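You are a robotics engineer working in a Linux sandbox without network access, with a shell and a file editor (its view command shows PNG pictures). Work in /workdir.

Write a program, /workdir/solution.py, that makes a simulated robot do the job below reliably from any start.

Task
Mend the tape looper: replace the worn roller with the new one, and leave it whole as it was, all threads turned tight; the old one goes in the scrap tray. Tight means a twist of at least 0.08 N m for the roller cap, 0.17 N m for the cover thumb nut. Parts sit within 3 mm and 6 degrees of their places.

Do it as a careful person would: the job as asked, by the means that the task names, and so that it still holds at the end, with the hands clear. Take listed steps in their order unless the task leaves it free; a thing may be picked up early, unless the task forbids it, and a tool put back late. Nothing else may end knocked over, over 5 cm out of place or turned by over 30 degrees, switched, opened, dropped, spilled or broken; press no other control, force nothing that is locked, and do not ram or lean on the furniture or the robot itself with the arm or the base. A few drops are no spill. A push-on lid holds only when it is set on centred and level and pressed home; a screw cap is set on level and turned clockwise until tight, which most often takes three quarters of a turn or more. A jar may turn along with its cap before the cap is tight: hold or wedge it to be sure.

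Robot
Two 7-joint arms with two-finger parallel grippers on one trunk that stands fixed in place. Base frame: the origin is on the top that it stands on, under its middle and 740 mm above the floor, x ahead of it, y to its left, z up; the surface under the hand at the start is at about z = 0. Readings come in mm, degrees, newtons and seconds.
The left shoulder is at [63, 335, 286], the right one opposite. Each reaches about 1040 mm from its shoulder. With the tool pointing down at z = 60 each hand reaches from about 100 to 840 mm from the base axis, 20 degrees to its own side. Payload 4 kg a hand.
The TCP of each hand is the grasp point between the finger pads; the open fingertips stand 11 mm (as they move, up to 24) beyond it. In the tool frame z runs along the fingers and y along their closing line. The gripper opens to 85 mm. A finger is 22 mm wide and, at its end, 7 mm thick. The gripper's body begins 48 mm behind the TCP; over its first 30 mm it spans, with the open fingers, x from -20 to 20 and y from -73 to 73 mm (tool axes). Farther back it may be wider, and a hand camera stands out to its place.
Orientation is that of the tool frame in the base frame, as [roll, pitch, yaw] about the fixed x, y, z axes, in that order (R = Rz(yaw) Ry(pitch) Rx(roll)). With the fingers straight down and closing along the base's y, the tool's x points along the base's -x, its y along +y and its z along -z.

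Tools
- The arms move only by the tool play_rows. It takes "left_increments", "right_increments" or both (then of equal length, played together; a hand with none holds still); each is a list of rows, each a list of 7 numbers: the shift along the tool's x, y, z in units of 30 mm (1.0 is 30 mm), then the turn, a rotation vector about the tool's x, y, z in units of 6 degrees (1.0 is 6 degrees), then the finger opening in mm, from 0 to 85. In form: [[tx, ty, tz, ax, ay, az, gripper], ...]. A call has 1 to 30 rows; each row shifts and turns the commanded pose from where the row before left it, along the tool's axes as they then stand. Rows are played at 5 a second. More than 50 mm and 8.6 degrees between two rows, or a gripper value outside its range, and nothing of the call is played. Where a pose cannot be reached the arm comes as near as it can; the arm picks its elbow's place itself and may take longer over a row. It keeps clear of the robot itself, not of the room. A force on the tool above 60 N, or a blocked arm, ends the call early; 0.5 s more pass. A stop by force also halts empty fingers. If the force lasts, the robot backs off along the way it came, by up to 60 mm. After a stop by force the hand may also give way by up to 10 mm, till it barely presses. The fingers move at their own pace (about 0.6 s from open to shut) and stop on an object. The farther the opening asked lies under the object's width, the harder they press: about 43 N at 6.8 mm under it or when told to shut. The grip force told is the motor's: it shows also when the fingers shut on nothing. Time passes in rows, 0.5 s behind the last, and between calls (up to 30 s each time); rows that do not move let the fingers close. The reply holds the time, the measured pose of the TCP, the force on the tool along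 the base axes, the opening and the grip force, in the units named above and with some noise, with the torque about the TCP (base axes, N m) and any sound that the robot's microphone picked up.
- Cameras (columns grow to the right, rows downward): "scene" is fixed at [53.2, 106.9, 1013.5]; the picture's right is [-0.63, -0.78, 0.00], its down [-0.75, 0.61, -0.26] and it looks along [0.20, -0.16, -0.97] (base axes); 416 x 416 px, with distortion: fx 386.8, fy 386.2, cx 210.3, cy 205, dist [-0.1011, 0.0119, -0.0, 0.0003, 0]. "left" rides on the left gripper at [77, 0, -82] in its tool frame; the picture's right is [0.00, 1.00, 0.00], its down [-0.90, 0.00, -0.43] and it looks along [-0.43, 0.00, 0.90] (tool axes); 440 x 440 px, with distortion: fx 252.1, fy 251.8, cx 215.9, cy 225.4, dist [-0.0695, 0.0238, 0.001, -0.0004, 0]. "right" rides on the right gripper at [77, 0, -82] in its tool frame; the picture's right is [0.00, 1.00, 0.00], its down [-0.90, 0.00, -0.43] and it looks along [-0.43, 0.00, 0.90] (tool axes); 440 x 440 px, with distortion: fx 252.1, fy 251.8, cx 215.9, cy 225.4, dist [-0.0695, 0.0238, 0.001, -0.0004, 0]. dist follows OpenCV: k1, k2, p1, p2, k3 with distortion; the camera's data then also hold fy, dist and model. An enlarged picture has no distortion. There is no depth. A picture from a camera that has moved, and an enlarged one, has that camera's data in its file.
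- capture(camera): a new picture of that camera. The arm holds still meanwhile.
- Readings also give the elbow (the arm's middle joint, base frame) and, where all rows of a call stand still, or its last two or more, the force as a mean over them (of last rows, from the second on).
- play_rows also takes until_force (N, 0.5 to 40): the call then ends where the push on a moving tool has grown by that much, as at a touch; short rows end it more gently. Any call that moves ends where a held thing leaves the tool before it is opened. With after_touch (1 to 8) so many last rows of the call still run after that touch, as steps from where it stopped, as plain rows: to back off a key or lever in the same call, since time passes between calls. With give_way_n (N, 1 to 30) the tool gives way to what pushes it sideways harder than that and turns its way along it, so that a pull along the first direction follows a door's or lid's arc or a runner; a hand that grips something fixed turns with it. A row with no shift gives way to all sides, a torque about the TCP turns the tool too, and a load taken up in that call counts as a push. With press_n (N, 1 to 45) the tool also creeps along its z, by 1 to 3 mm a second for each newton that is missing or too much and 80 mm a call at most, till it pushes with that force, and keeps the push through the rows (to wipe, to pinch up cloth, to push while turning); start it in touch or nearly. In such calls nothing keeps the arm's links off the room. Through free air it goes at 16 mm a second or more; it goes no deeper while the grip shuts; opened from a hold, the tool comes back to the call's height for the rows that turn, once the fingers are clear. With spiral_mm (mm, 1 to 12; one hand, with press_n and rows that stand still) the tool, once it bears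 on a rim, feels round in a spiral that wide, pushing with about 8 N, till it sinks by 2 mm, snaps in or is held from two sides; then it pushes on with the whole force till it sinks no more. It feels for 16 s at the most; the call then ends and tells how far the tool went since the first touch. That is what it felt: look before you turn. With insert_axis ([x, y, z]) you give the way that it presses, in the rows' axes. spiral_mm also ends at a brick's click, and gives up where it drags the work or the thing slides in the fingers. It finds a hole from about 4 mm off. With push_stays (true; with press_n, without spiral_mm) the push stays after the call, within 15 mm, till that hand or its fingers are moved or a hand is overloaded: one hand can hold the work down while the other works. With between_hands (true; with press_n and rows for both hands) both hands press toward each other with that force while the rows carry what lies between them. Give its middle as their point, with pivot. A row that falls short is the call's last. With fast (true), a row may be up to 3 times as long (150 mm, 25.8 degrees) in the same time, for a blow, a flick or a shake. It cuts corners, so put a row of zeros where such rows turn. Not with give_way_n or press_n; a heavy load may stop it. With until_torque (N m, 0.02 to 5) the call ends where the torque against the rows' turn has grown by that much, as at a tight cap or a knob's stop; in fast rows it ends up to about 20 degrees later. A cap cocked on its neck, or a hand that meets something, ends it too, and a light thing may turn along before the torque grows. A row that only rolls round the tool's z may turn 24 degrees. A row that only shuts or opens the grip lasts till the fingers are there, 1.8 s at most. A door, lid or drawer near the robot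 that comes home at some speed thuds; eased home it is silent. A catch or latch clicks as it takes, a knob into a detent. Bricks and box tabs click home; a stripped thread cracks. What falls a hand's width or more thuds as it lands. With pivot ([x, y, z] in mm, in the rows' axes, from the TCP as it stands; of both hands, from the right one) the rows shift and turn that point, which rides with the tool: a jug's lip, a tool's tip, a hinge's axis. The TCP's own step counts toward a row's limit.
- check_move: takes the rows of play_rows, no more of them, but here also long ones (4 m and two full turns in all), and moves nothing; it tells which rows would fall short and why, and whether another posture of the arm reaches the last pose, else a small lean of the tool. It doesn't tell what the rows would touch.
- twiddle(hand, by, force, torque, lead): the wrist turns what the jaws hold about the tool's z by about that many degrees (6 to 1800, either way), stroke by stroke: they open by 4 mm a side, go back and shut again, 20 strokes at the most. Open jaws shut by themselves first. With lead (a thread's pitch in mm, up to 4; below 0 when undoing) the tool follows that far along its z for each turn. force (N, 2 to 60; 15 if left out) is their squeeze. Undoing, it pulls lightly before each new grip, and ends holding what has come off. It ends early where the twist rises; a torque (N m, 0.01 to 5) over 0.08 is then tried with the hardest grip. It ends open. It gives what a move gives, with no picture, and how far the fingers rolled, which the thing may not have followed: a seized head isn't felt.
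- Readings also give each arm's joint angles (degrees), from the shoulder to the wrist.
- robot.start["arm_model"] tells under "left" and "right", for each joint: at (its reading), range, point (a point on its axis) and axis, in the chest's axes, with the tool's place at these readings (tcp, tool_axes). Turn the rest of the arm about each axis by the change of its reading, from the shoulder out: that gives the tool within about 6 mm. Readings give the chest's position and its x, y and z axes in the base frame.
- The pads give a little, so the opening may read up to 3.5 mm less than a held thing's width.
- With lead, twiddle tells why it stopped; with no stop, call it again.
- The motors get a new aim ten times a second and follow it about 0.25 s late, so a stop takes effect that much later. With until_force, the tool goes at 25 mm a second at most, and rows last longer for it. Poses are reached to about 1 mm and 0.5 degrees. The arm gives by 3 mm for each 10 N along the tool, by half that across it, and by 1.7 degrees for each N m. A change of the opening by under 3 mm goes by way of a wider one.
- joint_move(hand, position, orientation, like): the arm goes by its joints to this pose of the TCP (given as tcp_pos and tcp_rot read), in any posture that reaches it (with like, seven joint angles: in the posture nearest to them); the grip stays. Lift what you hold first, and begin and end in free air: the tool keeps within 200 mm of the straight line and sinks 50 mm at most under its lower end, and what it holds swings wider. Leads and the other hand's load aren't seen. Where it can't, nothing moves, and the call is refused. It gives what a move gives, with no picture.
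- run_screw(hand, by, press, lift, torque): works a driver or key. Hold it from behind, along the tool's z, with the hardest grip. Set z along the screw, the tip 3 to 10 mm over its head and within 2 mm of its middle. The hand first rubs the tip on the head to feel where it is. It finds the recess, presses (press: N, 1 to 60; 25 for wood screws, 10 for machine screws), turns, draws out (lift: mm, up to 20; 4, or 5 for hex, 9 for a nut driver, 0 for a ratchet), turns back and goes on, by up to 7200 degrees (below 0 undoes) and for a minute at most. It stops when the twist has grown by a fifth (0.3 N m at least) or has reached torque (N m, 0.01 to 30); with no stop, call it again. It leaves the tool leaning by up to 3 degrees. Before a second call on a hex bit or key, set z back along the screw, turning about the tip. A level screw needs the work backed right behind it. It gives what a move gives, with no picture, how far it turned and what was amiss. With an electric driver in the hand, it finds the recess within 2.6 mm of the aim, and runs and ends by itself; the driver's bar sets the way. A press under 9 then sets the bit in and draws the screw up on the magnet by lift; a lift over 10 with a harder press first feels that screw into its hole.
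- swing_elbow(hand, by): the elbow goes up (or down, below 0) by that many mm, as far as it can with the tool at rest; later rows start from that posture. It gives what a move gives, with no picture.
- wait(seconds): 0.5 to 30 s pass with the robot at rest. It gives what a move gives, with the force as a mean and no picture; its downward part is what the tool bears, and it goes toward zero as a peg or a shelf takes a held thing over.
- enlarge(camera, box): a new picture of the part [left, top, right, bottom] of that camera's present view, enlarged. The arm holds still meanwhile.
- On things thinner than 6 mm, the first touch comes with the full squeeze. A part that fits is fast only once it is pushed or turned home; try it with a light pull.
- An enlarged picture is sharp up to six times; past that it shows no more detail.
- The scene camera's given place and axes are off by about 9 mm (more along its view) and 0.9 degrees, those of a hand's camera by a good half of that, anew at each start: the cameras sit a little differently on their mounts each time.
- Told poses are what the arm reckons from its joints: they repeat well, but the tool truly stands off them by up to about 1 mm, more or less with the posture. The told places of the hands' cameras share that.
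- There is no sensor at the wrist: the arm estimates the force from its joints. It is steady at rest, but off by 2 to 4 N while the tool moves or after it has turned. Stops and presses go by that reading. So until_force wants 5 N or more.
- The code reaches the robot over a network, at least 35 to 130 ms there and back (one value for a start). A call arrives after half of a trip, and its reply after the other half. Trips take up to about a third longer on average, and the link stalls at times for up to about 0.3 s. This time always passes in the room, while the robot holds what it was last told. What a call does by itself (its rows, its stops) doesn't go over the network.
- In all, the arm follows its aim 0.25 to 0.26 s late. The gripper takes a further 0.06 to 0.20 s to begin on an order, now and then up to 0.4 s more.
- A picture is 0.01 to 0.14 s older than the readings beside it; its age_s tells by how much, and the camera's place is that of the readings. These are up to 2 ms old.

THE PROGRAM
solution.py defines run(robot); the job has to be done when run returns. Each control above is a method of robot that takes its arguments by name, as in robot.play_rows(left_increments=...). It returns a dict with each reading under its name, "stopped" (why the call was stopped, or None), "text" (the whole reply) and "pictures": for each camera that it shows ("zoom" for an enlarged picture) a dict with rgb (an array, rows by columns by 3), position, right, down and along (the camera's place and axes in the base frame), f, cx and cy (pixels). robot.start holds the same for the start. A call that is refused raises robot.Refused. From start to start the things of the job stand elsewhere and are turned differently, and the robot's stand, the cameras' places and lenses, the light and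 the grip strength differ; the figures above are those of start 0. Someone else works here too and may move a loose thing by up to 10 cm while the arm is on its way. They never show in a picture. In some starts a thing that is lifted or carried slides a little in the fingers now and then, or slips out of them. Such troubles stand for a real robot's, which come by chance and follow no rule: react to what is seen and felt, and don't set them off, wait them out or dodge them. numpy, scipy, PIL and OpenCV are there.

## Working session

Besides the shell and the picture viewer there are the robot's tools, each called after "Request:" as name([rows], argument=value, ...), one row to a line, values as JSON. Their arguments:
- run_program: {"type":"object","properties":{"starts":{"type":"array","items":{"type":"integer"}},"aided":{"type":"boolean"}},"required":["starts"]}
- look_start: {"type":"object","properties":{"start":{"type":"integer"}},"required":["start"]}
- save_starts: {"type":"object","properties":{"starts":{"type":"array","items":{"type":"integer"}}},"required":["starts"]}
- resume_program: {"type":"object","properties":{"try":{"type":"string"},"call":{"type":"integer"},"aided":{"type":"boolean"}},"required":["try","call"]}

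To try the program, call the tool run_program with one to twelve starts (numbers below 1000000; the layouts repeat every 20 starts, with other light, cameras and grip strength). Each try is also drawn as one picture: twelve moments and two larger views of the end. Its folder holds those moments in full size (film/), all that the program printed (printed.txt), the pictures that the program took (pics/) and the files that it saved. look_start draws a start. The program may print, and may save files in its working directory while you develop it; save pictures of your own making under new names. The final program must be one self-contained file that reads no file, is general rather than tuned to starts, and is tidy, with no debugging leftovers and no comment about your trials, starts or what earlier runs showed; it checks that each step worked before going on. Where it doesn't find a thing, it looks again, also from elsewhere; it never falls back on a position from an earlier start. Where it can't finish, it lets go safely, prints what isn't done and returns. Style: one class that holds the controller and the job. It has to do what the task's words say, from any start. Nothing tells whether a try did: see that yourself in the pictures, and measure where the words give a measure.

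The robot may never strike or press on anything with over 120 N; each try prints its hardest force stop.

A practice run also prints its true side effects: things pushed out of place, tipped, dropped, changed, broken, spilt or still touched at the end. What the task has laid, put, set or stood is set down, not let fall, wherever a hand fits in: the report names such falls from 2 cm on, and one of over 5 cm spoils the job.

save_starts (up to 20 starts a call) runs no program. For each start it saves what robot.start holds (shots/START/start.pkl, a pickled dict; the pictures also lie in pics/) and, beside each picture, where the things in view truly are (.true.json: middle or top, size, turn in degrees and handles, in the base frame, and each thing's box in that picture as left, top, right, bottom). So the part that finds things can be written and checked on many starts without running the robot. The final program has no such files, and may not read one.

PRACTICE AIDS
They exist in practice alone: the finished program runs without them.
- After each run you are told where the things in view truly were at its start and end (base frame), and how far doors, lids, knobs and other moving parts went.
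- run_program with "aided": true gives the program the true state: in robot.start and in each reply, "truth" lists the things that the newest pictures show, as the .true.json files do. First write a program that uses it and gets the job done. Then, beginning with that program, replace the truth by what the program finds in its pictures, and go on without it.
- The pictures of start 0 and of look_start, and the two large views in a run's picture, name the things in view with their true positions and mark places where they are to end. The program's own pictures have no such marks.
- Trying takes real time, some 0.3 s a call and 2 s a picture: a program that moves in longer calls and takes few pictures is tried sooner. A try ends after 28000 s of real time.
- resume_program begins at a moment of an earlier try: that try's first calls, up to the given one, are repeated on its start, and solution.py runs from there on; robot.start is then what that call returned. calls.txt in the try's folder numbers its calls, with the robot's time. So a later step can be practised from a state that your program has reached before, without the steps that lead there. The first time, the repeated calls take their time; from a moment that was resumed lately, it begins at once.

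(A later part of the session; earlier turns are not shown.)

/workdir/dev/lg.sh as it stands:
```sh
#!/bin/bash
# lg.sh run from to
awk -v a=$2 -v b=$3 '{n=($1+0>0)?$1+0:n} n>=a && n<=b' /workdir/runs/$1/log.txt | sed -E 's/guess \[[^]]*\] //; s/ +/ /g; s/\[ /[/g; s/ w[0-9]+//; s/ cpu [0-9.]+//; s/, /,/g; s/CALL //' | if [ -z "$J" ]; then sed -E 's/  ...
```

```bash
cd /workdir; sed -n 1,320p dev/main.py
```

```text
"""Replace the worn pinch roller of the tape looper.

The right hand does the work while the left one waits aside. Things are found by fitting
wire models of their edges to the pictures. Lengths are in mm and angles in degrees.
A pose is [x, y, z, tilt about x, tilt about y, yaw] in the base frame; a hand with no
tilt points straight down, closes along its y and has its camera toward its -x.
"""
from itertools import product
from types import SimpleNamespace

import cv2
import numpy as np
from scipy import ndimage
from scipy.optimize import least_squares
from scipy.spatial.transform import Rotation

# The robot.
TOOL_AXES = np.diag([-1.0, 1.0, -1.0, 1.0])
SHOULDER = np.array([63.0, -335.0, 286.0])
UPPER_ARM, FOREARM, WRIST = 420.0, 310.0, (0.0, 0.0, 310.0)
TIP_LENGTH, TIP_HALF_WIDTH = 24.0, 11.0
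WORK_POSTURE = [-30, 15, 0, 85, 0, 85, 40]
RIGHT_REST = np.array([400.0, -560.0, 390.0, 0.0, 0.0, -150.0])
LEFT_REST = np.array([230.0, 630.0, 400.0, 0.0, 0.0, 150.0])
LOOKOUTS = [(420, -280, 430), (360, -60, 420), (330, 130, 410)]
TRAVEL_Z, OVERVIEW_Z = 168.0, 300.0
STROKE = 230.0
SWING = (56.0, -34.0)

# The work. The looper's own frame has its origin on the table, midway between the studs.
MAT_Z, DECK_Z, TRAY_FLOOR_Z, TRAY_RIM_Z = 9.0, 58.0, 13.0, 31.0
STUD_Y, STUD_TOP_Z = 78.3, 113.0
PIN_TOP = (-4.7, -18.9, 89.5)
BODY_X, BODY_Y = 40.0, 6.7
PITCH = 1.0
CAP_TORQUE, NUT_TORQUE = 0.22, 0.32

# Wire models: (kind of edge, number of samples, centre, sizes...). The "near" and "far"
# arcs of a circle and the "sides" of a cylinder are those seen from the camera.
NUT = [("ring", 48, (0, 0, 8), 12.52), ("ring", 20, (0, 0, 8), 3.3), ("near", 18, (0, 0, -3), 12.5)]
NUT_UPTURNED = [("ring", 20, (0, 0, 7.2), 3.3), ("ring", 16, (0, 0, 8), 7), ("ring", 48, (0, 0, 3), 12.5),
                ("near", 18, (0, 0, -8), 12.5)]
CAP = [("near", 22, (0, 0, 6.5), 11.75), ("far", 30, (0, 0, 6), 12.4), ("near", 26, (0, 0, -6.4), 12.6),
       ("sides", 10, (0, 0, 5.5), 12.6, 11.5)]
CAP_UPTURNED = [("ring", 20, (0, 0, 6), 3.3), ("ring", 48, (0, 0, 6.4), 12.5), ("near", 18, (0, 0, -6), 12.45)]
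ROLLER = [("ring", 48, (0, 0, 7.7), 16), ("ring", 28, (0, 0, 7.7), 6), ("near", 8, (0, 0, 7.7), 3.3),
          ("near", 16, (0, 0, -7.5), 16)]
COVER = [("box", 100, (0, 0, 2), 32, 95.4), ("box", 36, (0, 0, 19.3), 7.8, 29.6),
         ("ring", 20, (0, STUD_Y, 2), 3.6), ("ring", 20, (0, -STUD_Y, 2), 3.6)]
STUD = [("ring", 30, (0, 0, 0), 2), ("sides", 24, (0, 0, -2), 3, 9), ("far", 10, (0, 0, -1.7), 3)]
PIN = [("ring", 30, (0, 0, 0), 2), ("sides", 30, (0, 0, -2), 3, 20), ("ring", 36, (0, 0, -23), 8.75),
       ("near", 8, (0, 0, -22.5), 3)]
GUIDES = [(BODY_X + x, BODY_Y + y) for x in (8, 75) for y in (-105, 105)]
DECK = [("box", 100, (BODY_X, BODY_Y, DECK_Z), 92.3, 122)] + [("ring", 10, (x, y, 78), 7.5) for x, y in GUIDES]
WHOLE = DECK + [("box", 60, (0, 0, 102), 32, 95.4), ("box", 30, (0, 0, 119), 8, 30),
                ("ring", 16, (0, STUD_Y, 118), 12.5), ("ring", 16, (0, -STUD_Y, 118), 12.5)]

# What stands up from the looper, as (x, y, half length, half width, top).
LOOPER_BLOCKS = [(BODY_X, BODY_Y, 95, 125, DECK_Z), (*PIN_TOP[:2], 9, 9, 67), (-5, 12, 8, 24, 63),
                 (BODY_X + 12, BODY_Y, 12, 113, 82), (BODY_X + 75, BODY_Y, 8, 113, 82),
                 (BODY_X + 42, BODY_Y + 106, 40, 7, 82), (BODY_X + 42, BODY_Y - 106, 40, 7, 82),
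                 (0, STUD_Y, 6, 6, STUD_TOP_Z), (0, -STUD_Y, 6, 6, STUD_TOP_Z)]

CELL = 3.0
TABLE = np.stack(np.meshgrid(np.arange(30, 680, CELL), np.arange(-660, 660, CELL), indexing="ij"), -1)
FAIR_MATCH, SURE_MATCH, GOOD_MATCH = 0.42, 0.55, 0.62


class LooperRepair:
    """The arm's controller, its vision and the steps of the repair.

    A step that meets a setback raises RuntimeError and is then tried anew from what is seen.
    """

    def __init__(self, robot):
        self.robot = robot
        self.state = robot.start
        self.aim = self.hand()
        self.opening = 85.0
        self.held = None
        self.lenses = robot.start["pictures"]
        self.corrections = {"right": np.zeros(6), "scene": np.zeros(6)}
        self.mount = np.linalg.inv(self.frame(self.aim)) @ self.camera_frame(self.lenses["right"])
        self.looper = self.tray = self.mat = self.mat_size = self.bare = self.backdrop = None
        self.nuts = [self.make_part(f"{side} thumb nut", NUT, (0, y, STUD_TOP_Z), STUD, seat=110.0, half=8.0,
                                    width=25.0, hold=19.5, upturned=NUT_UPTURNED, turns=6.3, torque=NUT_TORQUE,
                                    warmth=(0.2, 9.0))
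                     for side, y in (("right", -STUD_Y), ("left", STUD_Y))]
        self.cap = self.make_part("roller cap", CAP, PIN_TOP, STUD, seat=89.5, half=6.5, width=25.0, hold=20.0,
                                  upturned=CAP_UPTURNED, turns=2.95, torque=CAP_TORQUE, warmth=(-1.0, 0.5))
        self.worn, self.new = [self.make_part(name, ROLLER, PIN_TOP, PIN, seat=74.6, half=7.6, width=32.0,
                                              hold=19.0, warmth=warmth)
                               for name, warmth in (("worn roller", (0.55, 9.0)), ("new roller", (-1.0, 0.55)))]
        self.cover = self.make_part("cover", COVER, (0, 0, STUD_TOP_Z), STUD, seat=100.0, half=2.0, width=16.0,
                                    hold=29.5)
        self.parts = [*self.nuts, self.cap, self.worn, self.new, self.cover]

    @staticmethod
    def make_part(name, shape, post, post_shape, upturned=None, turns=0.0, torque=0.0, warmth=(-1.0, 9.0), **sizes):
        """A part's record.

        post is the top of what it slides onto, in the looper's frame; seat is the height of its
        middle when fitted; half is half its height; hold is how far its middle is held beyond
        the TCP; warmth bounds log(red / blue) of its face; wound is how far it is screwed on.
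        """
        return SimpleNamespace(name=name, shape=shape, post=np.array(post, float), post_shape=post_shape,
                               upturned=upturned, turns=turns, torque=torque, warmth=warmth, wound=360.0 * turns,
                               pose=None, in_hand=None, dropped=False, **sizes)

    # ------------------------------------------------------------------ geometry

    @staticmethod
    def pose(xy, z, yaw=0.0, lean=0.0):
        """A pose that leans about its own y axis."""
        turn = np.radians(yaw)
        return np.array([xy[0], xy[1], z, -lean * np.sin(turn), lean * np.cos(turn), yaw])

    @staticmethod
    def frame(pose):
        matrix = np.eye(4)
        matrix[:3, :3] = (Rotation.from_rotvec([pose[3], pose[4], 0], degrees=True)
                          * Rotation.from_rotvec([0, 0, pose[5]], degrees=True)).as_matrix()
        matrix[:3, 3] = pose[:3]
        return matrix

    def pose_of(self, frame, near_yaw=0.0):
        x, y, z = frame[:3, 2]
        tilt = np.array([-y, x]) * np.degrees(np.arctan2(np.hypot(x, y), z)) / max(np.hypot(x, y), 1e-12)
        spin = self.frame([0, 0, 0, *tilt, 0]).T @ frame
        yaw = np.degrees(np.arctan2(spin[1, 0], spin[0, 0]))
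        return np.array([*frame[:3, 3], *tilt, near_yaw + self.wrap(yaw - near_yaw)])

    @staticmethod
    def wrap(angle, period=360.0):
        return (angle + period / 2) % period - period / 2

    @staticmethod
    def raised(pose, by):
        return pose + [0, 0, by, 0, 0, 0]

    @staticmethod
    def tilt(pose):
        return float(np.hypot(pose[3], pose[4]))

    def compose(self, pose, local, near_yaw=0.0):
        return self.pose_of(self.frame(pose) @ self.frame(local), near_yaw)

    @staticmethod
    def apart(a, b):
        return float(np.hypot(a[0] - b[0], a[1] - b[1]))

    def to_base(self, pose, points):
        frame = self.frame(pose)
        return np.asarray(points) @ frame[:3, :3].T + frame[:3, 3]

    def to_plan(self, pose, points):
        """The x and y of points as seen from a pose, leaving its tilt aside."""
        return (np.asarray(points)[..., :2] - pose[:2]) @ self.frame([0, 0, 0, 0, 0, pose[5]])[:2, :2]

    # ------------------------------------------------------------------ arm

    def hand(self, side="right", near_yaw=-100.0):
        """The measured pose of a hand."""
        frame = np.eye(4)
        frame[:3, :3] = Rotation.from_euler("xyz", self.state[f"{side}_tcp_rot"], degrees=True).as_matrix()
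        frame[:3, 3] = self.state[f"{side}_tcp_pos"]
        return self.pose_of(frame @ TOOL_AXES, near_yaw)

    @staticmethod
    def easy_yaw(xy):
        """The yaw at which the wrist, above xy, is in the middle of its range."""
        return float(np.clip(np.degrees(np.arctan2(xy[1] - SHOULDER[1], xy[0] - SHOULDER[0])) - 150, -150, -60))

    def rows(self, poses):
        """The rows that lead through the given poses."""
        tools = [self.frame(pose) @ TOOL_AXES for pose in poses]
        steps = [np.linalg.inv(a) @ b for a, b in zip(tools, tools[1:])]
        return [np.r_[step[:3, 3] / 30, Rotation.from_matrix(step[:3, :3]).as_rotvec(degrees=True) / 6,
                      self.opening].round(6).tolist() for step in steps]

    def play(self, rows, **options):
        """Play rows on the right arm and tell why it stopped, if it did."""
        for first in range(0, len(rows), 30):
            self.state = self.robot.play_rows(right_increments=rows[first:first + 30], **options)
            self.check_hold()
            if "out of reach" in self.state["text"]:
                self.aim = self.hand()
                raise RuntimeError("the arm fell short of its aim")
            if self.state["stopped"]:
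                break
        return self.state["stopped"]

    def check_hold(self):
        part = self.held
        if part and (self.state["right_opening"] < part.width - 6 or "left the tool" in self.state["text"]):
            self.aim, self.held, last = self.hand(), None, self.held_pose(part)
            on_post = self.apart(last, self.seat(part)) < 4
            height = part.seat + PITCH * part.turns if on_post else self.ground(last, part) + part.half
            part.pose, part.dropped = self.pose(last, height, last[5]), True
            raise RuntimeError(f"the {part.name} left the fingers")

    def move(self, goal, step=40.0, pause=0, until_force=None):
        """Go straight to a pose. With until_force, tell whether a touch ended the move."""
        start, goal = self.aim, np.array(goal, float)
        span = goal - start
        poses, turn_step = [start], 8.4
        if abs(span[5]) > 20 and np.linalg.norm(span[:3]) < 4 and self.tilt(span) < 4:
            poses, turn_step = [start, np.r_[goal[:2], start[2], goal[3:5], start[5]]], 23.5
        rest = goal - poses[-1]
        count = max(np.linalg.norm(rest[:3]) / step, (abs(rest[5]) + self.tilt(rest)) / turn_step, 1)
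        poses += list(np.linspace(poses[-1], goal, int(np.ceil(count)) + 1)[1:]) + [goal] * pause
        self.aim = goal
        stopped = self.play(self.rows(poses), **({"until_force": until_force} if until_force else {}))
        if stopped and not until_force:
            self.aim = self.hand()
            raise RuntimeError(f"the arm was stopped ({stopped})")
        if stopped:
            self.aim = start + span * ((self.hand() - start)[:3] @ span[:3]) / max(span[:3] @ span[:3], 1e-6)
        return bool(stopped)

    def settle(self, goal, step=20.0):
        """Reach a pose as closely as the arm's steps of 1 mm and 0.5 degrees allow."""
        grain = np.array([1, 1, 1, 0.5, 0.5, 0.5])
        self.move(goal, step, pause=1)
        for _ in range(2):
            error = self.hand(near_yaw=goal[5]) - goal
            off = np.abs(error) > [0.58, 0.58, 0.8, 0.45, 0.45, 0.35]
            if not off.any():
                break
            self.aim = self.aim + off * np.round(error / grain) * grain
            self.move(goal, step, pause=1)

    def route(self, goal):
        """The corners of a way to a pose that passes over everything on the mat and keeps within reach."""
        ways = [[self.raised(pose, max(0.0, height - pose[2])) for pose in (self.aim, goal)]
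                for height in (TRAVEL_Z, 215, 260, 305)]
        return [*next((way for way in ways if all(map(self.in_reach, np.linspace(*way, 9)))), ways[0]), goal]

    def glide(self, goal):
        """Move through free air, in stages where the hand's tilt changes much, keeping the elbow up."""
        for stage in np.linspace(self.aim, goal, 2 + int(self.tilt(goal - self.aim) / 25))[1:]:
            self.move(stage, 25.0 if self.held else 40.0, pause=1)
            sag = self.highest_elbow(stage)[2] - self.state["right_elbow"][2]
            at_ease = stage[2] > 130 and abs(stage[5] - self.easy_yaw(stage)) < 50
            if sag > 60 and (at_ease or self.tilt(stage) > 10):
                self.state = self.robot.swing_elbow(hand="right", by=float(sag) - 10)

    def travel(self, goal):
        if self.apart(self.aim, goal) > 30 and (self.twisted() or not self.can_travel(goal)):
            self.retreat()
        for corner in self.route(goal):
            if np.abs(corner - self.aim).max() > 0.01:
                self.glide(corner)

    def twisted(self):
        """Whether the arm has wound itself up toward the ends of its joints."""
        joints = np.array(self.state["right_joint angles"])
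        return np.abs(joints[[0, 2, 4]]).max() > 135 or (joints[1] < 0 and abs(joints[2]) > 60)

    def retreat(self, side="right"):
        """Raise a hand and take its arm, by the joints, to its resting place and usual posture."""
        low, rest = self.hand(side), RIGHT_REST if side == "right" else LEFT_REST
        rising = np.linspace(low, self.raised(low, rest[2] - low[2]), 2 + int(abs(rest[2] - low[2]) / 30))
        self.state = self.robot.play_rows(**{f"{side}_increments": self.rows(rising)})
        angles = Rotation.from_matrix((self.frame(rest) @ TOOL_AXES)[:3, :3]).as_euler("xyz", degrees=True)
        self.state = self.robot.joint_move(hand=side, position=rest[:3].tolist(), orientation=angles.tolist(),
                                           **({"like": WORK_POSTURE} if side == "right" else {}))
        self.aim = self.hand()

    def highest_elbow(self, hand):
        """Where the elbow is when it stands as high as a hand pose allows."""
        wrist = self.to_base(hand, WRIST) - SHOULDER
        span = np.linalg.norm(wrist)
        rise = (np.arcsin(wrist[2] / span)
                + np.arccos(min(1.0, (UPPER_ARM ** 2 + span ** 2 - FOREARM ** 2) / (2 * UPPER_ARM * span))))
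        return SHOULDER + UPPER_ARM * np.r_[np.cos(rise) * wrist[:2] / np.hypot(*wrist[:2]), np.sin(rise)]

    def in_reach(self, hand):
        """Whether the arm can take a hand pose with its elbow up and its wrist over the table, not bent back."""
        wrist, elbow, axis = self.to_base(hand, WRIST), self.highest_elbow(hand), self.frame(hand)[:3, 2]
        across = np.cross([0, 0, 1], wrist - SHOULDER) / self.apart(wrist, SHOULDER)
        bend = axis @ np.cross(wrist - elbow, across) / FOREARM + 0.6 * abs(axis @ across)
        return (270 < np.linalg.norm(wrist - SHOULDER) < 715 and bend > 0.1
                and wrist[0] > min(130, hand[0] - 5) and wrist[1] > -620)

    def can_travel(self, goal, *onward):
        start, end, goal = self.route(goal)
        poses = [self.aim, *np.linspace(start, end, 12), *np.linspace(end, goal, 5)[1:], *onward]
        return "fall short" not in self.robot.check_move(right_increments=self.rows(poses))["text"]

    def lower(self, touch_z, step=1.5, force=6.0):
        """Sink until something bears the hand, which is expected at touch_z; tell whether it did."""
        goal = self.raised(self.aim, touch_z - 6 - self.aim[2])
        for _ in range(4):
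            before = self.aim[2]
            if not self.move(goal, step, until_force=force):
                return False
            if self.aim[2] < touch_z + 1.5 or before - self.aim[2] < 0.8:
                break
        return True

    def fingers(self, opening):
        self.opening = float(opening)
        self.play(self.rows([self.aim, self.aim]))

    def release(self, part, room=10.0):
        self.held = None
        self.fingers(part.width + room)

    def grip(self, part, squeeze=None):
        """Close on a part, by squeeze mm under its width or else as hard as the fingers can."""
        self.fingers(part.width - squeeze if squeeze else 0.0)
        if abs(self.state["right_opening"] - part.width) > 3.0 or self.state["right_grip_force"] < 2.0:
            self.release(part)
            raise RuntimeError(f"the fingers did not close on the {part.name}")

    # ------------------------------------------------------------------ cameras

    @staticmethod
    def camera_frame(picture):
```

```bash
cd /workdir; sed -n 815,1264p dev/main.py
```

```text
                    fits.append(self.examine(part, guess, 12, camera))
            yield from [pose for pose, score in sorted(fits, key=lambda fit: -fit[1]) if score > FAIR_MATCH]

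    def overview(self, xy, z=OVERVIEW_Z):
        """A high pose, as nearly above xy as the arm easily reaches and leaning to see the rest of the way."""
        farthest = self.mat[0] + np.clip(abs(xy[1] - self.mat[1]) - 240, 90, 250)
        way = np.array([np.clip(xy[0], 220, farthest), xy[1]]) - SHOULDER[:2]
        above = SHOULDER[:2] + way * np.clip(np.linalg.norm(way), 350, 600) / np.linalg.norm(way)
        lean = np.clip((self.apart(xy, SHOULDER) - self.apart(above, SHOULDER) - 30) / 6, 0, 24)
        return self.pose(above, z, self.easy_yaw(above), lean)

    def held_pose(self, part):
        return self.pose_of(self.frame(self.hand()) @ part.in_hand, part.pose[5])

    def take_hold(self, part):
        self.held = part
        part.in_hand = np.linalg.inv(self.frame(self.hand())) @ self.frame(part.pose)
        part.in_hand[1, 3] = 0.0

    @staticmethod
    def slant(part):
        """The angle about the fingers' closing line by which a held part is off the hand's axis."""
        return float(np.degrees(np.arctan2(part.in_hand[0, 2], part.in_hand[2, 2])))

    def sight_held(self, part):
        """Measure how the held part sits between the fingers."""
        expected, hand = self.held_pose(part), self.hand()
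        view = self.look() if part is self.cover else self.look(at=expected, radius=part.width / 2 + 14)
        spin = 3 if part is self.cover else 0.01
        pose, score = self.find(view, part.shape, [expected], 2, 0.5, [1, 1, 0.3, 0.7, 0.7, spin])
        slid = [self.pose_of(self.frame(self.pose(expected, expected[2] + z, hand[5], lean) * [1, 1, 1, 1, 1, 0])
                             @ self.frame(expected * [0, 0, 0, 1, 1, 1]), expected[5])
                for z in (-9, -6, -3, 0, 3) for lean in (-20, -12, -5, 0, 5, 12, 20)]
        loose, loose_score = self.find(view, part.shape, slid, 7, 0.7, [4, 4, 4, 6, 6, spin])
        if loose_score > score + 0.04:
            pose, score = loose, loose_score
        if score < 0.3:
            raise RuntimeError(f"the {part.name} was not made out between the fingers")
        if part is self.cover:
            ends = [self.look(at=self.to_base(pose, [0, y, 2]), radius=42) for y in (-STUD_Y, STUD_Y)]
            pose = self.refine(ends, COVER, pose, [1, 1, 1, 1, 0.5, 1])
        part.in_hand = np.linalg.inv(self.frame(hand)) @ self.frame(pose)

    def sits_well(self, part):
        x, _, z = part.in_hand[:3, 3]
        return abs(self.slant(part)) < 6 and abs(x) < 5 and -2.5 < -z - part.hold < 5

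    # ------------------------------------------------------------------ handling parts

    def grasp_pose(self, part, pose):
        """A hand pose for gripping a part at a pose, leaning where reach or room call for it, or None."""
        slope, depth = self.wrap(self.tilt(pose), 90.0), TIP_LENGTH - part.hold
        lie = self.pose(pose, pose[2], np.degrees(np.arctan2(-pose[3], pose[4])), slope * (abs(slope) > 5))
        spins = range(0, 360, 15)
        if part is self.cover:
            lie, spins = pose if self.tilt(pose) > 3 else self.pose(pose, pose[2], pose[5]), (90, 270)
        elif 45 <= self.tilt(pose) < 135:
            spins, depth = (0, 180), depth + 3
        offers = []
        for spin, lean, shift in product(spins, (0, -12, 12, -20, 20, -28, 28, -38, 38, 50), (0, -4, 4)):
            turn = np.radians(lean)
            tip = (shift - 7 * np.sin(2 * turn), TIP_HALF_WIDTH * abs(np.sin(turn)) - depth)
            hand = self.hand_at(lie + [0, 0, 0, 0, 0, spin], tip, lean)
            dip, end_for_end = abs(self.frame(hand)[2, 1]), part is self.cover and spin == 90
            offers.append((0.6 * abs(lean) + 0.5 * self.tilt(hand) + 5 * abs(shift) + 60 * (dip + end_for_end), hand))
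        return self.best_stance(offers, part)

    def hand_at(self, pose, tip, lean):
        """The hand pose that leans in a pose's frame, with the fingertips at the x and z given as tip."""
        x, z = tip + TIP_LENGTH * np.array([np.sin(np.radians(lean)), np.cos(np.radians(lean))])
        return self.compose(pose, self.pose((x, 0), z, 0, lean), self.easy_yaw(pose))

    def approach(self, part):
        """Hover over a part that has just been seen from there; give the pose for gripping it."""
        for guess in self.leads(part):
            for leeway in (5, 8, 11, 14):
                hand, self.opening = self.grasp_pose(part, guess), part.width + 16
                if hand is None:
                    break
                self.travel(self.raised(hand, 70 if part is self.cover else 42))
                pose, score = self.examine(part, guess, 12)
                if score < (FAIR_MATCH if part is self.cover else SURE_MATCH):
                    break
                aligned = self.frame(pose)[:3, 2] @ self.frame(guess)[:3, 2]
                off, guess = pose - guess, pose
                if np.linalg.norm(off[:3]) < 5 and abs(aligned) > np.cos(np.radians(leeway)):
                    part.pose, part.dropped = pose, False
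                    return hand + off * [1, 1, 1, 0, 0, part is self.cover]
        raise RuntimeError(f"the {part.name} was not found where the hand can get at it")

    def descend(self, hand):
        """Bring the open fingers down around a part."""
        closing = self.frame(hand)[:3, 1]
        self.settle(hand + 22 * np.r_[[0, 0, 1] - closing[2] * closing, 0, 0, 0])
        for _ in range(2):
            if not self.move(hand, 5.0, until_force=9):
                return self.settle(hand)
        raise RuntimeError("the fingers met something on their way down")

    def fetch(self, part):
        """Take a part in hand from wherever it is, unscrewing it if it sits on its thread."""
        if self.held is part:
            return
        hand = self.approach(part)
        self.fingers(part.width + 10)
        if part.wound > 0 or (part.turns and self.on_post(part)):
            self.unscrew(part)
        else:
            self.descend(hand)
            self.grip(part)
            self.take_hold(part)
        for _ in range(3):
            if not self.move(self.raised(self.aim, hand[2] + 27 - self.aim[2]), 4.0, until_force=10):
                return
        self.release(part)
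        raise RuntimeError(f"the {part.name} does not come up")

    def stroke(self, part, way, squeeze, first=False):
        """Grip a threaded part afresh and turn it one stroke on (way 1) or off (way -1)."""
        hand = self.pose(part.pose, part.pose[2] + part.hold, self.easy_yaw(part.pose) + way * STROKE / 2)
        if first:
            self.descend(hand)
        else:
            self.release(part, 7.0)
            self.aim[2] = (self.aim[2] + self.hand()[2]) / 2
            self.move(hand)
            if abs(self.hand()[2] - hand[2]) > 1.6:
                self.settle(hand)
        self.grip(part, squeeze)
        turn = STROKE if way < 0 else min(STROKE, 360 * part.turns - 100 - part.wound)
        sink = way * PITCH * (turn if way > 0 else min(turn, part.wound)) / 360
        self.move(hand - [0, 0, sink, 0, 0, way * turn])
        part.wound = max(0.0, part.wound + way * turn)
        part.pose = self.raised(part.pose, -sink)

    def unscrew(self, part):
        """Turn a part off its thread, until a light pull lifts it."""
        seen = part.pose
        self.move_looper(self.looper + (seen - self.seat(part)) * [1, 1, 0, 0, 0, 0])
        part.pose = seen
        strokes = int((part.wound + 60) // STROKE) + 1
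        for count in range(strokes + 10):
            self.stroke(part, -1, 4.5 if 0 < count < strokes else 8.0, first=count == 0)
            if count + 1 < strokes:
                continue
            self.grip(part)
            self.take_hold(part)
            low = self.aim
            if not self.move(self.raised(low, 6), 1.5, until_force=7):
                return
            self.held = None
            self.move(low)
            part.pose = self.raised(part.pose, 0.5 * PITCH * STROKE / 360)
        raise RuntimeError(f"the {part.name} does not come off its thread")

    def quarters(self, part):
        """How many quarter turns a held part needs before the hand can stand it upright."""
        return int((self.slant(part) + SWING[0]) // 90) % (4 if part.upturned else 2)

    def placings(self, part, xy, floor, leans=(0,)):
        """Offers of hand poses that put the held part on a floor at xy, flat or leaning as given."""
        yaws = [self.mat[5] - 90] if part is self.cover else self.easy_yaw(xy) + np.arange(-120, 121, 15)
        quarters, level = self.quarters(part), SWING[0] - (self.slant(part) + SWING[0]) % 90
        offers = []
        for yaw, lean in product(yaws, leans):
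            hand = self.pose((0, 0), 0, yaw, lean + level * (abs(level) > 3))
            middle = self.pose(xy, floor + (part.half, part.width / 2)[quarters % 2], yaw)
            middle[2] += part.width / 2 * abs(np.sin(np.radians(lean)))
            hand[:3] = middle[:3] - self.to_base(hand, part.in_hand[:3, 3])
            tips = self.to_base(hand, [(x, 0, -TIP_LENGTH) for x in (-TIP_HALF_WIDTH, TIP_HALF_WIDTH)])
            hand[2] += max(0.0, floor + 1 - tips[:, 2].min())
            swing = [self.hand_at(middle, (0, 8), angle) for angle in np.linspace(*SWING, 6) if quarters]
            offers.append((1.2 * abs(lean), hand, *swing))
        return offers

    def set_down(self, part, hand):
        """Lower the held part until it rests, let go, and right it if it does not stand upright."""
        self.travel(self.raised(hand, 16))
        self.lower(hand[2], 2.0)
        if self.aim[2] > hand[2] + 9:
            self.bare &= np.linalg.norm(TABLE - hand[:2], axis=2) > 20
            raise RuntimeError(f"something is in the way of the {part.name}")
        pose, quarters = self.held_pose(part), self.quarters(part)
        part.pose = self.pose(pose, self.ground(pose, part) + part.half, pose[5])
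        self.release(part, 9.0)
        for to_go in range(quarters, 0, -1):
            self.quarter_turn(part, on_side=to_go % 2)
        self.move(self.raised(self.aim, 42), 15.0, pause=1)

    def quarter_turn(self, part, on_side):
        """Tip the part that rests between the open fingers from a face onto its side, or from its side onto a face."""
        now, then = (part.width / 2, part.half) if on_side else (part.half, part.width / 2)
        middle, turn = self.pose(part.pose, self.ground(part.pose) + now, self.aim[5]), np.radians(SWING[0])
        tip = TIP_HALF_WIDTH * np.array([np.cos(turn), np.sin(turn)]) + 2 - [then, now]
        hand = self.hand_at(middle, tip, SWING[0])
        self.move(self.raised(self.aim, 6))
        self.glide(self.raised(hand, 6))
        self.settle(hand, 3.0)
        self.grip(part)
        self.move(self.raised(hand, 20), 5.0)
        middle[2] += then - now
        hand = self.hand_at(self.compose(middle, self.pose((0, 0), 0, 0, -90)), tip, SWING[0])
        self.glide(self.raised(hand, 14))
        self.lower(hand[2], 2.0)
        self.release(part, 9.0)

    def parking_places(self, free, need, overhang=12):
        """Where something with the half sizes given as need has level room within easy reach."""
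        stretch = np.linalg.norm(TABLE - SHOULDER[:2], axis=2)
        beyond = np.abs(self.to_plan(self.mat, TABLE)) - self.mat_size
        return (ndimage.minimum_filter(free, [2 * int(half / CELL) + 1 for half in need], mode="constant")
                & ((beyond + need < [12, overhang]).all(-1) | ((beyond > need).any(-1) & (TABLE[..., 0] > 250)))
                & (stretch > 280) & (stretch < 675) & (np.linalg.norm(TABLE - SHOULDER[:2] * [1, -1], axis=2) > 195))

    def park(self, part):
        """Stand the held part on a free place, if possible on the mat, leaving room for the cover to come."""
        self.rise()
        free = self.bare.copy()
        for pose, size, top in self.blocks(part):
            free &= (np.abs(self.to_plan(pose, TABLE)) > np.add(size, 22 if top > 50 else 6)).any(-1)
        seen_free, floors = free & self.bare_places(self.look("scene")), self.ground(TABLE, part)
        cost = np.linalg.norm(TABLE - self.aim[:2], axis=2)
        cost += 4 * np.maximum(np.abs(np.linalg.norm(TABLE - SHOULDER[:2], axis=2) - 490) - 160, 0)
        needs = [((45, 110), 12), ((38, 102), 40)] if part is self.cover else [((42, 42), 0), ((30, 30), 12)]
        if part is not self.cover and self.on_post(self.cover):
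            for_cover = self.parking_places(free, (45, 110)) & (floors == MAT_Z)
            spoilt = cv2.boxFilter(1.0 * for_cover, -1, (int(262 / CELL), int(132 / CELL)), normalize=False)
            cost += 500 * (spoilt > 0.85 * for_cover.sum())
        for (need, overhang), floor, area in product(needs, (MAT_Z, 0.0), (seen_free, free)):
            places = self.parking_places(area, need, overhang) & (floors == floor)
            while np.isfinite(cost[places]).any():
                xy = TABLE[places][cost[places].argmin()]
                hand = self.best_stance(self.placings(part, xy, floor), part, 8.0)
                if hand is not None:
                    return self.set_down(part, hand)
                cost[np.linalg.norm(TABLE - xy, axis=2) < 22] = np.inf
        raise RuntimeError(f"there is no room to put the {part.name} down")

    def fetch_square(self, part):
        """Get a part square in the hand, setting it down for a new grip where needed."""
        for _ in range(4):
            self.fetch(part)
            if abs(self.slant(part)) < 25:
                self.sight_held(part)
                if self.sits_well(part):
                    return
            self.park(part)
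        raise RuntimeError(f"the {part.name} does not sit square in the fingers")

    def slide_on(self, part, top):
        """Lower the held part over the post(s) at the pose top, down to its seat or its thread."""
        entry = self.raised(top, part.half)
        depth = entry[2] - part.seat - PITCH * part.turns
        for attempt in range(3):
            self.move(self.hand_for(part, self.raised(entry, 14)), 20.0, pause=1)
            self.sight_held(part)
            if not self.sits_well(part):
                raise RuntimeError(f"the {part.name} has shifted in the fingers")
            hand = self.hand_for(part, entry)
            self.settle(self.raised(hand, 2.5))
            touched = self.lower(hand[2] - depth, 1.2, 5.5)
            if attempt and part is not self.cover and self.hand()[2] > hand[2] - depth + 1.8:
                self.play(self.rows([self.aim] * 5), press_n=6, spiral_mm=3)
                self.aim = self.hand()
            if touched and abs(self.hand()[2] - (hand[2] - depth)) < 1.8:
                part.pose = self.raised(entry, -depth)
                return
            self.move(self.raised(self.aim, hand[2] + 5 - self.aim[2]), 4.0)
        raise RuntimeError(f"the {part.name} does not slide on")

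    def hand_for(self, part, pose):
        """The hand pose that holds the part upright at a pose; only the cover's yaw matters."""
        yaw = self.aim[5]
        if part is self.cover:
            yaw = self.wrap(pose[5] - self.pose_of(part.in_hand)[5] + 90, 180.0) - 90
        slant = self.slant(part)
        hand = self.pose((0, 0), 0, yaw, -slant if abs(slant) > (0.6 if part is self.cover else 1.5) else 0)
        foot = part.in_hand @ [0, 0, -part.half, 1]
        hand[:3] = pose[:3] - [0, 0, part.half] - self.to_base(hand, foot[:3])
        return hand

    def screw_on(self, part):
        """Start the held part on its thread, run it down with a light grip and tighten it."""
        start = self.frame(self.raised(self.aim, -1.0))
        axis = self.pose(self.to_base(self.aim, part.in_hand[:3, 3]), 0.0)
        from_axis = np.linalg.inv(self.frame(axis)) @ start
        poses = [self.pose_of(self.frame(axis - [0, 0, PITCH * turn / 360, 0, 0, turn]) @ from_axis, self.aim[5] - turn)
                 for turn in np.linspace(0, STROKE, 29)]
        self.grip(part, 5.0)
        rows, self.aim = self.rows([self.aim, *poses]), poses[-1]
        self.held, part.wound = None, STROKE
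        self.play(rows)
        part.pose = self.raised(part.pose, -PITCH * STROKE / 360)
        self.release(part, 10.0)
        self.settle(self.pose(part.pose, part.pose[2] + part.hold, self.easy_yaw(part.pose)))
        while part.wound < 360 * part.turns - 130:
            self.stroke(part, 1, 4.0)
        self.tighten(part)

    def tighten(self, part):
        """Turn a part until its torque has been felt twice, each time with a fresh grip."""
        felt = 0
        for _ in range(6):
            self.release(part, 8.0)
            self.settle(self.pose(part.pose, part.seat + part.hold, self.easy_yaw(part.pose) + 60))
            self.state = self.robot.twiddle(hand="right", by=540, force=15, torque=part.torque, lead=PITCH)
            self.aim, self.opening = self.hand(), self.state["right_opening"]
            felt += "torque asked for" in (self.state["stopped"] or "")
            if felt == 2:
                part.wound = 360.0 * part.turns
                return
        raise RuntimeError(f"the {part.name} does not get tight")

    def check_seated(self, part):
        """Rise from a fitted part and see that it is level and down on its seat."""
        self.move(self.raised(self.aim, 70 if part is self.cover else 42), 12.0, pause=1)
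        seat = self.seat(part)
        for turn in (0, 60, -60):
            if turn:
                self.travel(self.pose(seat, self.aim[2], self.easy_yaw(seat) + turn))
            view = self.look() if part is self.cover else self.look(at=seat, radius=part.width / 2 + 14)
            part.pose, score = self.find(view, part.shape, self.variants(seat, (0, 3, 6)), 4, 0.5, [2, 2, 3, 2, 2, 1])
            off = part.pose - seat
            if score > 0.4 and abs(off[2]) < 1.8 and np.hypot(*off[:2]) < 2.5 and self.tilt(off) < 4:
                return
        raise RuntimeError(f"the {part.name} is not down on its seat")

    # ------------------------------------------------------------------ the job

    def survey(self):
        """Find the mat, the looper and the tray from several viewpoints, and calibrate the cameras."""
        self.retreat("left")
        self.retreat()
        scene, views = self.look("scene"), []
        for x, y, z in LOOKOUTS:
            self.travel(self.pose((x, y), z, -180))
            views.append(self.look())
        self.find_mat(views)
        self.find_looper([scene, *views])
        self.calibrate_hand()
        self.calibrate_scene(scene.picture)
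        views = [self.view(view.picture, self.corrections["right"]) for view in views]
        self.find_mat(views)
        for view in views:
            self.find_tray(view)
        for part in (*self.nuts, self.cover, self.cap, self.worn):
            part.pose = self.seat(part)

    def take_off(self, part):
        self.fetch(part)
        self.park(part)

    def in_tray(self, part):
        return self.tray is not None and np.abs(self.to_plan(self.tray, part.pose)).max() < 36 and part.pose[2] < 33

    def scrap(self, part):
        """Stand a part in the scrap tray."""
        self.fetch_square(part)
        self.sight_tray()
        hand = self.best_stance(self.placings(part, self.tray, TRAY_FLOOR_Z, range(-32, 33, 8)), part)
        if hand is None:
            raise RuntimeError("the hand cannot get into the scrap tray")
        self.set_down(part, hand)
        part.pose, score = self.examine(part, part.pose, 12)
        if score < FAIR_MATCH or not self.in_tray(part):
            raise RuntimeError(f"the {part.name} is not seen in the tray")

    def keep_scrapped(self, part):
        """See that a scrapped part is still in the tray, and put it back if it is not."""
        if not self.held:
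            camera = self.sight_tray()
            if self.examine(part, self.pose(self.tray, TRAY_FLOOR_Z + part.half), 28, camera)[1] > FAIR_MATCH:
                return
        self.scrap(part)

    def fit(self, part):
        """Put a round part on its post, and screw it tight if it has a thread."""
        self.fetch_square(part)
        turn = STROKE / 2 if part.turns else 0.0
        top = self.sight_post(part.post, part.post_shape, turn)
        self.travel(self.pose(top, self.aim[2], self.easy_yaw(top) + turn))
        self.slide_on(part, top)
        if part.turns:
            self.screw_on(part)
        self.release(part)
        self.check_seated(part)

    def fit_cover(self, part):
        if self.held:
            self.park(part)
        self.place_looper(*(self.sight_post(nut.post, STUD) for nut in self.nuts))
        self.fetch_square(part)
        top = self.pose(self.looper, STUD_TOP_Z, self.looper[5])
        self.travel(self.hand_for(part, self.raised(top, 28)))
        self.slide_on(part, top)
        self.release(part, 20.0)
        self.check_seated(part)

    def back_off(self):
        """After a setback, free the empty fingers and rise clear of the work."""
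        if not self.held:
            self.fingers(min(85.0, self.state["right_opening"] + 6))
        self.aim = self.hand()
        self.rise()

    def rise(self):
        if self.twisted():
            self.retreat()
        else:
            self.glide(self.route(self.aim)[0])

    def carry_out(self, step, *parts):
        """Do a step, trying anew after setbacks unless one keeps coming back; tell whether it was done."""
        setbacks = []
        while len(setbacks) < 9 and all(setbacks.count(setback) < 4 for setback in setbacks):
            try:
                if setbacks:
                    self.back_off()
                step(*parts)
                return True
            except (RuntimeError, self.robot.Refused) as setback:
                setbacks.append(str(setback))
                print(f"Setback: {setback}.")
        return False

    def withdraw(self):
        """Put down whatever is held and take the hand clear."""
        self.back_off()
        if self.held and not self.carry_out(self.park, self.held) and self.held:
            self.lower(self.held.hold + self.held.half, 5.0)
            self.release(self.held)
        self.retreat()

    def run(self):
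        steps = [("find the looper", self.survey), ("find the new roller", self.approach, self.new)]
        steps += [(f"take off the {part.name}", self.take_off, part) for part in (*self.nuts, self.cover, self.cap)]
        steps += [("put the worn roller in the scrap tray", self.scrap, self.worn),
                  ("fit the new roller", self.fit, self.new), ("screw the roller cap tight", self.fit, self.cap),
                  ("put the cover back", self.fit_cover, self.cover)]
        steps += [(f"screw the {nut.name} tight", self.fit, nut) for nut in self.nuts]
        steps += [("see that the worn roller is still in the tray", self.keep_scrapped, self.worn)]
        while steps and self.carry_out(*steps[0][1:]):
            steps.pop(0)
        if not self.carry_out(self.withdraw):
            steps.append(("take the hand clear",))
        print(f"Not done: {'; '.join(step[0] for step in steps)}." if steps else "The tape looper is mended.")


def run(robot):
    LooperRepair(robot).run()
```

```bash
cd /workdir; grep -n -E "STEP|PRINT|DROP" runs/018_start31/log.txt | cut -c1-160; echo; grep -n -E "STEP|PRINT|DROP|REFUSED" runs/018_start1015/log.txt | cut -c1-200
```

```text
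1:0 STEP survey t 0.0 looper None
34:33 STEP approach new roller t 50.6 looper [270.54  23.03   0.    -0.     0.     0.01]
44:42 STEP take_off right thumb nut t 67.8 looper [270.54  23.03   0.    -0.     0.     0.01]
109:109 STEP take_off left thumb nut t 197.8 looper [270.26  23.25   0.     0.     0.     0.01]
169:172 DROP left thumb nut
171:PRINT Setback: the left thumb nut left the fingers.
198:197 STEP take_off cover t 355.3 looper [270.35  23.13   0.     0.     0.     0.01]
218:219 STEP take_off roller cap t 384.9 looper [270.35  23.13   0.     0.     0.     0.01]
251:255 DROP roller cap
253:PRINT Setback: the roller cap left the fingers.
404:PRINT Setback: the roller cap was not found where the hand can get at it.
455:343 STEP scrap worn roller t 568.5 looper [270.47  23.07   0.     0.     0.     0.01]
473:361 DROP worn roller
475:PRINT Setback: the worn roller left the fingers.
510:392 STEP fit new roller t 620.2 looper [270.26  22.08   0.     0.     0.    -0.13]
565:445 STEP fit roller cap t 687.0 looper [270.44  22.74   0.     0.     0.    -0.13]
627:503 STEP fit_cover cover t 803.7 looper [270.8   22.92   0.     0.     0.    -0.13]
661:540 STEP fit right thumb nut t 842.2 looper [270.73  22.56   0.     0.     0.    -0.07]
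736:PRINT Setback: the arm fell short of its aim.
739:PRINT Setback: the arm fell short of its aim.
742:PRINT Setback: the arm fell short of its aim.
745:PRINT Setback: the arm fell short of its aim.
746:617 STEP withdraw t 1041.9 looper [270.97  22.38   0.     0.     0.    -0.07]
749:PRINT Setback: the arm fell short of its aim.
752:PRINT Setback: the arm fell short of its aim.
755:PRINT Setback: the arm fell short of its aim.
758:PRINT Setback: the arm fell short of its aim.
759:PRINT Not done: screw the right thumb nut tight; screw the left thumb nut tight; see that the worn roller is still in the tray; take the hand clear.

1:0 STEP survey t 0.0 looper None
34:33 STEP approach new roller t 59.2 looper [269.86 -76.83   0.     0.     0.    -0.03]
44:42 STEP take_off right thumb nut t 75.8 looper [269.86 -76.83   0.     0.     0.    -0.03]
106:106 STEP take_off left thumb nut t 210.7 looper [270.25 -76.87   0.     0.     0.    -0.03]
168:170 STEP take_off cover t 344.5 looper [270.08 -77.01   0.     0.     0.    -0.03]
188:193 STEP take_off roller cap t 371.7 looper [270.08 -77.01   0.     0.     0.    -0.03]
228:235 STEP scrap worn roller t 448.9 looper [270.08 -76.96   0.     0.     0.    -0.03]
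246:253 DROP worn roller
248:PRINT Setback: the worn roller left the fingers.
342:334 STEP fit new roller t 581.1 looper [270.08 -76.96   0.     0.     0.    -0.03]
363:353 REFUSED joint_move it found no way there; nothing moved
364:PRINT Setback: it found no way there; nothing moved.
366:354 REFUSED joint_move it found no way there; nothing moved
367:PRINT Setback: it found no way there; nothing moved.
369:355 REFUSED joint_move it found no way there; nothing moved
370:PRINT Setback: it found no way there; nothing moved.
372:356 REFUSED joint_move it found no way there; nothing moved
373:PRINT Setback: it found no way there; nothing moved.
374:356 STEP withdraw t 611.4 looper [270.08 -76.96   0.     0.     0.    -0.03]
376:357 REFUSED joint_move it found no way there; nothing moved
377:PRINT Setback: it found no way there; nothing moved.
379:358 REFUSED joint_move it found no way there; nothing moved
380:PRINT Setback: it found no way there; nothing moved.
382:359 REFUSED joint_move it found no way there; nothing moved
383:PRINT Setback: it found no way there; nothing moved.
385:360 REFUSED joint_move it found no way there; nothing moved
386:PRINT Setback: it found no way there; nothing moved.
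387:PRINT Not done: fit the new roller; screw the roller cap tight; put the cover back; screw the right thumb nut tight; screw the left thumb nut tight; see that the worn roller is still in the tray; 
```

```bash
cd /workdir; W=260 J=1 dev/lg.sh 018_start31 596 613; echo; W=260 J=1 dev/lg.sh 018_start1015 334 354
```

```text
596 fit/screw_on/stroke/move t 945.4 [268.8 -55.7 128.6 0.2 -0. -212.3] F [-0.3,2.1,0.8] Tz 0.07 g 24.8 11.4 J [105,43,82,122,-50,62,-29] 
597 fit/screw_on/stroke/release/fingers t 946.8 [270.7 -56.6 129.6 0.2 -0. -211.8] F [0.0,3.8,0.9] Tz 0.05 g 32.0 0.1 J [105,43,82,122,-50,62,-28] 
598 fit/screw_on/stroke/move t 950.4 [270.5 -56. 131.1 0.2 -0.3 18. ] F [1.5,1.8,1.3] Tz 0.11 g 32.0 0.0 J [3,51,-83,119,57,68,86] 
599 fit/screw_on/stroke/grip/fingers t 951.4 [270.3 -55.5 131.2 0.3 -0.1 18.2] F [0.9,4.0,0.8] Tz 0.08 g 24.8 12.8 J [2,51,-83,119,57,67,86] 
600 fit/screw_on/stroke/move t 954.8 [269.3 -56. 128.3 0.2 0.1 -212.1] F [-0.4,3.2,0.0] Tz 0.12 g 24.0 10.5 J [105,43,82,122,-50,62,-29] 
601 fit/screw_on/stroke/release/fingers t 955.8 [270.8 -56.1 129.7 0.2 0.1 -211.7] F [1.9,4.1,-1.2] Tz -0.01 g 31.6 0.0 J [105,43,82,122,-50,62,-28] 
602 fit/screw_on/stroke/move t 960.0 [270. -57.1 129.8 -0.2 0.2 18.2] F [3.2,2.7,1.1] Tz 0.17 g 31.6 0.0 J [3,51,-83,119,57,68,86] 
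603 fit/screw_on/stroke/grip/fingers t 960.9 [268.9 -55.7 130.2 -0.1 0.2 18.2] F [0.8,4.3,0.2] Tz 0.15 g 24.8 11.6 J [3,51,-83,118,56,68,86] 
604 fit/screw_on/stroke/move t 962.8 [269.1 -55.3 127.8 0.1 0.4 -80. ] F [1.0,6.6,0.3] Tz 0.15 g 24.8 10.9 J [40,22,-16,120,8,40,39] 
605 fit/screw_on/tighten/tighten/release/fingers t 965.3 [269.9 -54.6 127.8 -0.2 0.1 -80. ] F [2.9,2.3,1.0] Tz 0.16 g 33.2 0.0 J [40,22,-16,120,9,40,38] [('nut',106.0),('nut',-84.0)]
606 fit/screw_on/tighten/tighten/settle/move t 966.8 [270.8 -56.5 128.8 0.1 -0.2 -36.8] F [1.5,3.6,1.2] Tz 0.12 g 33.2 0.1 J [16,29,-49,119,31,45,59] 
607 fit/screw_on/tighten/tighten/settle/move t 967.8 [269.9 -55.8 129.1 0.1 -0.2 -36.9] F [2.2,3.2,1.6] Tz 0.09 g 33.2 0.1 J [16,29,-49,119,31,45,58] 
608 fit/screw_on/tighten/tighten/settle/move t 968.8 [271.9 -55.4 128.9 0. -0.1 -37. ] F [0.6,3.9,1.1] Tz 0.07 g 33.2 0.0 J [16,29,-49,119,31,46,59] 
609 fit/screw_on/tighten/tighten by=540 force=15 torque=0.32 lead=1.0 t 1033.2 [269.1 -55.9 126.9 0.5 -0.3 65.3] F [1.7,3.6,-0.7] Tz 0.1 g 37.2 0.1 J [82,23,38,122,-21,41,-144] fingers rolled: 433.0 strokes: 8 [('nut',106.0),('nut',-156.0)]
610 fit/screw_on/tighten/tighten/release/fingers t 1034.2 [269.1 -56. 126.8 0.5 -0.3 65.3] F [1.6,3.5,-0.7] Tz 0.08 g 33.2 0.0 J [82,23,38,122,-21,41,-144] [('nut',106.0),('nut',-156.0)]
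611 fit/screw_on/tighten/tighten/settle/move t 1036.7 [271.2 -55.9 128.3 0.1 -0.1 -16.6] F [1.9,2.5,1.0] Tz 0.08 g 33.2 0.1 J [104,69,107,122,-63,92,-175] right hand out of reach,approached as far as the arm can: row 6 (row 6: the arm would meet the robot's bo
PRINT Setback: the arm fell short of its aim.
612 back_off/fingers t 1037.7 [271.2 -56. 128.3 0.1 -0.1 -16.5] F [2.3,2.1,-0.2] Tz 0.06 g 39.2 0.0 J [104,69,106,122,-63,92,-175] 
613 back_off/rise/glide/move t 1038.4 [271.1 -56. 131.1 0.1 -0.1 -16.5] F [0.2,1.5,-0.9] Tz 0.05 g 39.2 0.1 J [104,68,107,122,-63,92,-175] right hand out of reach,approached as far as the arm can: row 1 (row 1: the arm would meet the robot's body; short by 37.
PRINT Setback: the arm fell short of its aim.

334 FIND 49 make_out None 1 -> [405.21 200.53 20.8 -0.16 0.12 -0. ] score 0.83 [('roller',[405.0,201.0,21.0],180),('p tray',[405.0,200.0,20.0],0)]
334 EXAM worn roller right [405.15 200.48 20.66 -0.16 0.12 -0. ] 0.83
334 STEP fit new roller t 581.1 looper [270.08 -76.96 0. 0. 0. -0.03]
337 fit/fetch_square/fetch/approach/travel/glide/move t 583.3 [404.8 200.3 170.1 0.2 0.1 -137.9] F [-0.1,-0.6,-1.2] Tz 0.05 g 48.5 0.0 J [35,69,-80,51,-113,-96,136] 
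338 fit/fetch_square/fetch/approach/travel/glide by=90.6453917323704 t 585.7 [405. 200.2 170.3 0.2 0.1 -137.9] F [-0.3,0.1,-2.7] Tz -0.09 g 48.5 0.1 J [44,55,-35,52,-152,-80,151] 
339 fit/fetch_square/fetch/approach/travel/glide/move t 589.5 [223.3 -327.2 169.2 -0. 20.2 -179.2] F [0.5,0.4,-1.1] Tz 0.14 g 48.5 0.0 J [-57,30,-79,129,-156,-67,142] 
340 fit/fetch_square/fetch/approach/travel/glide/move t 590.9 [223.8 -326.6 81.3 -0.1 20.3 -179.1] F [-0.6,0.2,0.7] Tz -0.01 g 48.5 0.0 J [-43,41,-62,136,-141,-51,130] 
341 fit/fetch_square/fetch/approach/travel/glide by=51.5609017534033 t 592.8 [223.8 -327. 81.3 -0.1 20.2 -179.1] F [-0.1,-0.2,-1.0] Tz -0.04 g 48.5 0.0 J [-26,29,-35,137,-160,-42,155] 
342 FIND 50 make_out None 1 -> [220.48 -327.26 16.23 0. 0.31 0. ] score 0.90 [('roller',[221.0,-327.0,17.0],0)]
342 EXAM new roller right [220.88 -327.24 16.69 0. 0.31 0. ] 0.90
343 fit/fetch_square/fetch/fingers t 594.7 [223.9 -327. 81.3 -0.1 20.2 -179.1] F [0.2,0.2,-1.2] Tz -0.04 g 42.5 0.1 J [-26,29,-35,137,-160,-42,154] 
344 fit/fetch_square/fetch/descend/settle/move t 596.0 [224.2 -326.3 60.8 -0.1 20.3 -179.1] F [0.6,-0.2,-1.2] Tz 0.02 g 42.5 0.0 J [-25,34,-35,138,-154,-38,149] 
345 fit/fetch_square/fetch/descend/settle/move t 597.0 [224.1 -327.3 60.8 -0.1 20.2 -179.1] F [-0.2,0.8,-0.5] Tz 0.03 g 42.5 0.0 J [-27,34,-36,138,-153,-38,147] 
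346 fit/fetch_square/fetch/descend/move until_force=9 t 598.6 [224. -327.7 39.2 -0.1 20.3 -179.1] F [0.0,-1.0,0.5] Tz 0.14 g 42.5 0.0 J [-26,39,-36,138,-146,-35,141] 
347 fit/fetch_square/fetch/descend/settle/move t 599.7 [224.1 -327.8 39.4 -0.1 20.2 -179.1] F [-0.3,-1.3,0.6] Tz 0.13 g 42.5 0.0 J [-26,38,-36,138,-146,-35,141] 
348 fit/fetch_square/fetch/descend/settle/move t 600.7 [223.9 -326.6 38.6 -0.1 20.2 -179.1] F [0.3,-1.5,0.6] Tz -0.04 g 42.5 0.1 J [-25,39,-36,138,-146,-35,140] 
349 fit/fetch_square/fetch/descend/settle/move t 601.7 [225.2 -327.4 38.5 -0.1 20.2 -179.1] F [0.4,-0.7,-0.5] Tz 0.03 g 42.5 0.2 J [-26,39,-36,138,-146,-35,141] 
350 fit/fetch_square/fetch/grip/fingers t 603.3 [225.2 -327.4 38.4 -0.1 20.2 -179.1] F [0.6,-0.9,0.0] Tz -0.01 g 31.2 41.9 J [-26,39,-36,138,-146,-35,141] 
351 fit/fetch_square/fetch/move until_force=10 t 605.3 [226.2 -327.6 65.4 -0.1 20.2 -179.1] F [0.0,0.6,-2.5] Tz 0.08 g 31.2 42.3 J [-30,35,-41,137,-151,-41,145] 
352 FIND 51 sight_held ROLLER 1 -> [221.28 -327.71 43.38 -0.01 0.34 -0. ] score 0.75 [('roller',[222.0,-328.0,44.0],0)]
352 FIND 52 sight_held ROLLER 35 -> [221.15 -327.72 43.29 -0.05 0.4 -0. ] score 0.76 [('roller',[222.0,-328.0,44.0],0)]
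352 HELD new roller [-3.45 0. -21.87 0.18 19.89 179.14] -> [-2.99 0.11 -22.36 0.2 19.86 179.13]
353 fit/fetch_square/park/rise/retreat t 608.5 [224.3 -327.6 389.5 -0.1 20.3 -179.2] F [-0.1,0.7,-2.5] Tz 0.03 g 31.2 41.8 J [-80,27,-114,99,-168,-109,143] 
353 REFUSED joint_move it found no way there; nothing moved
PRINT Setback: it found no way there; nothing moved.
354 back_off/rise/retreat t 609.5 [224.5 -327.7 390.3 -0.1 20.2 -179.1] F [0.3,0.7,-2.8] Tz 0.07 g 31.2 42.2 J [-80,27,-114,99,-168,-109,143] 
354 REFUSED joint_move it found no way there; nothing moved
PRINT Setback: it found no way there; nothing moved.
```

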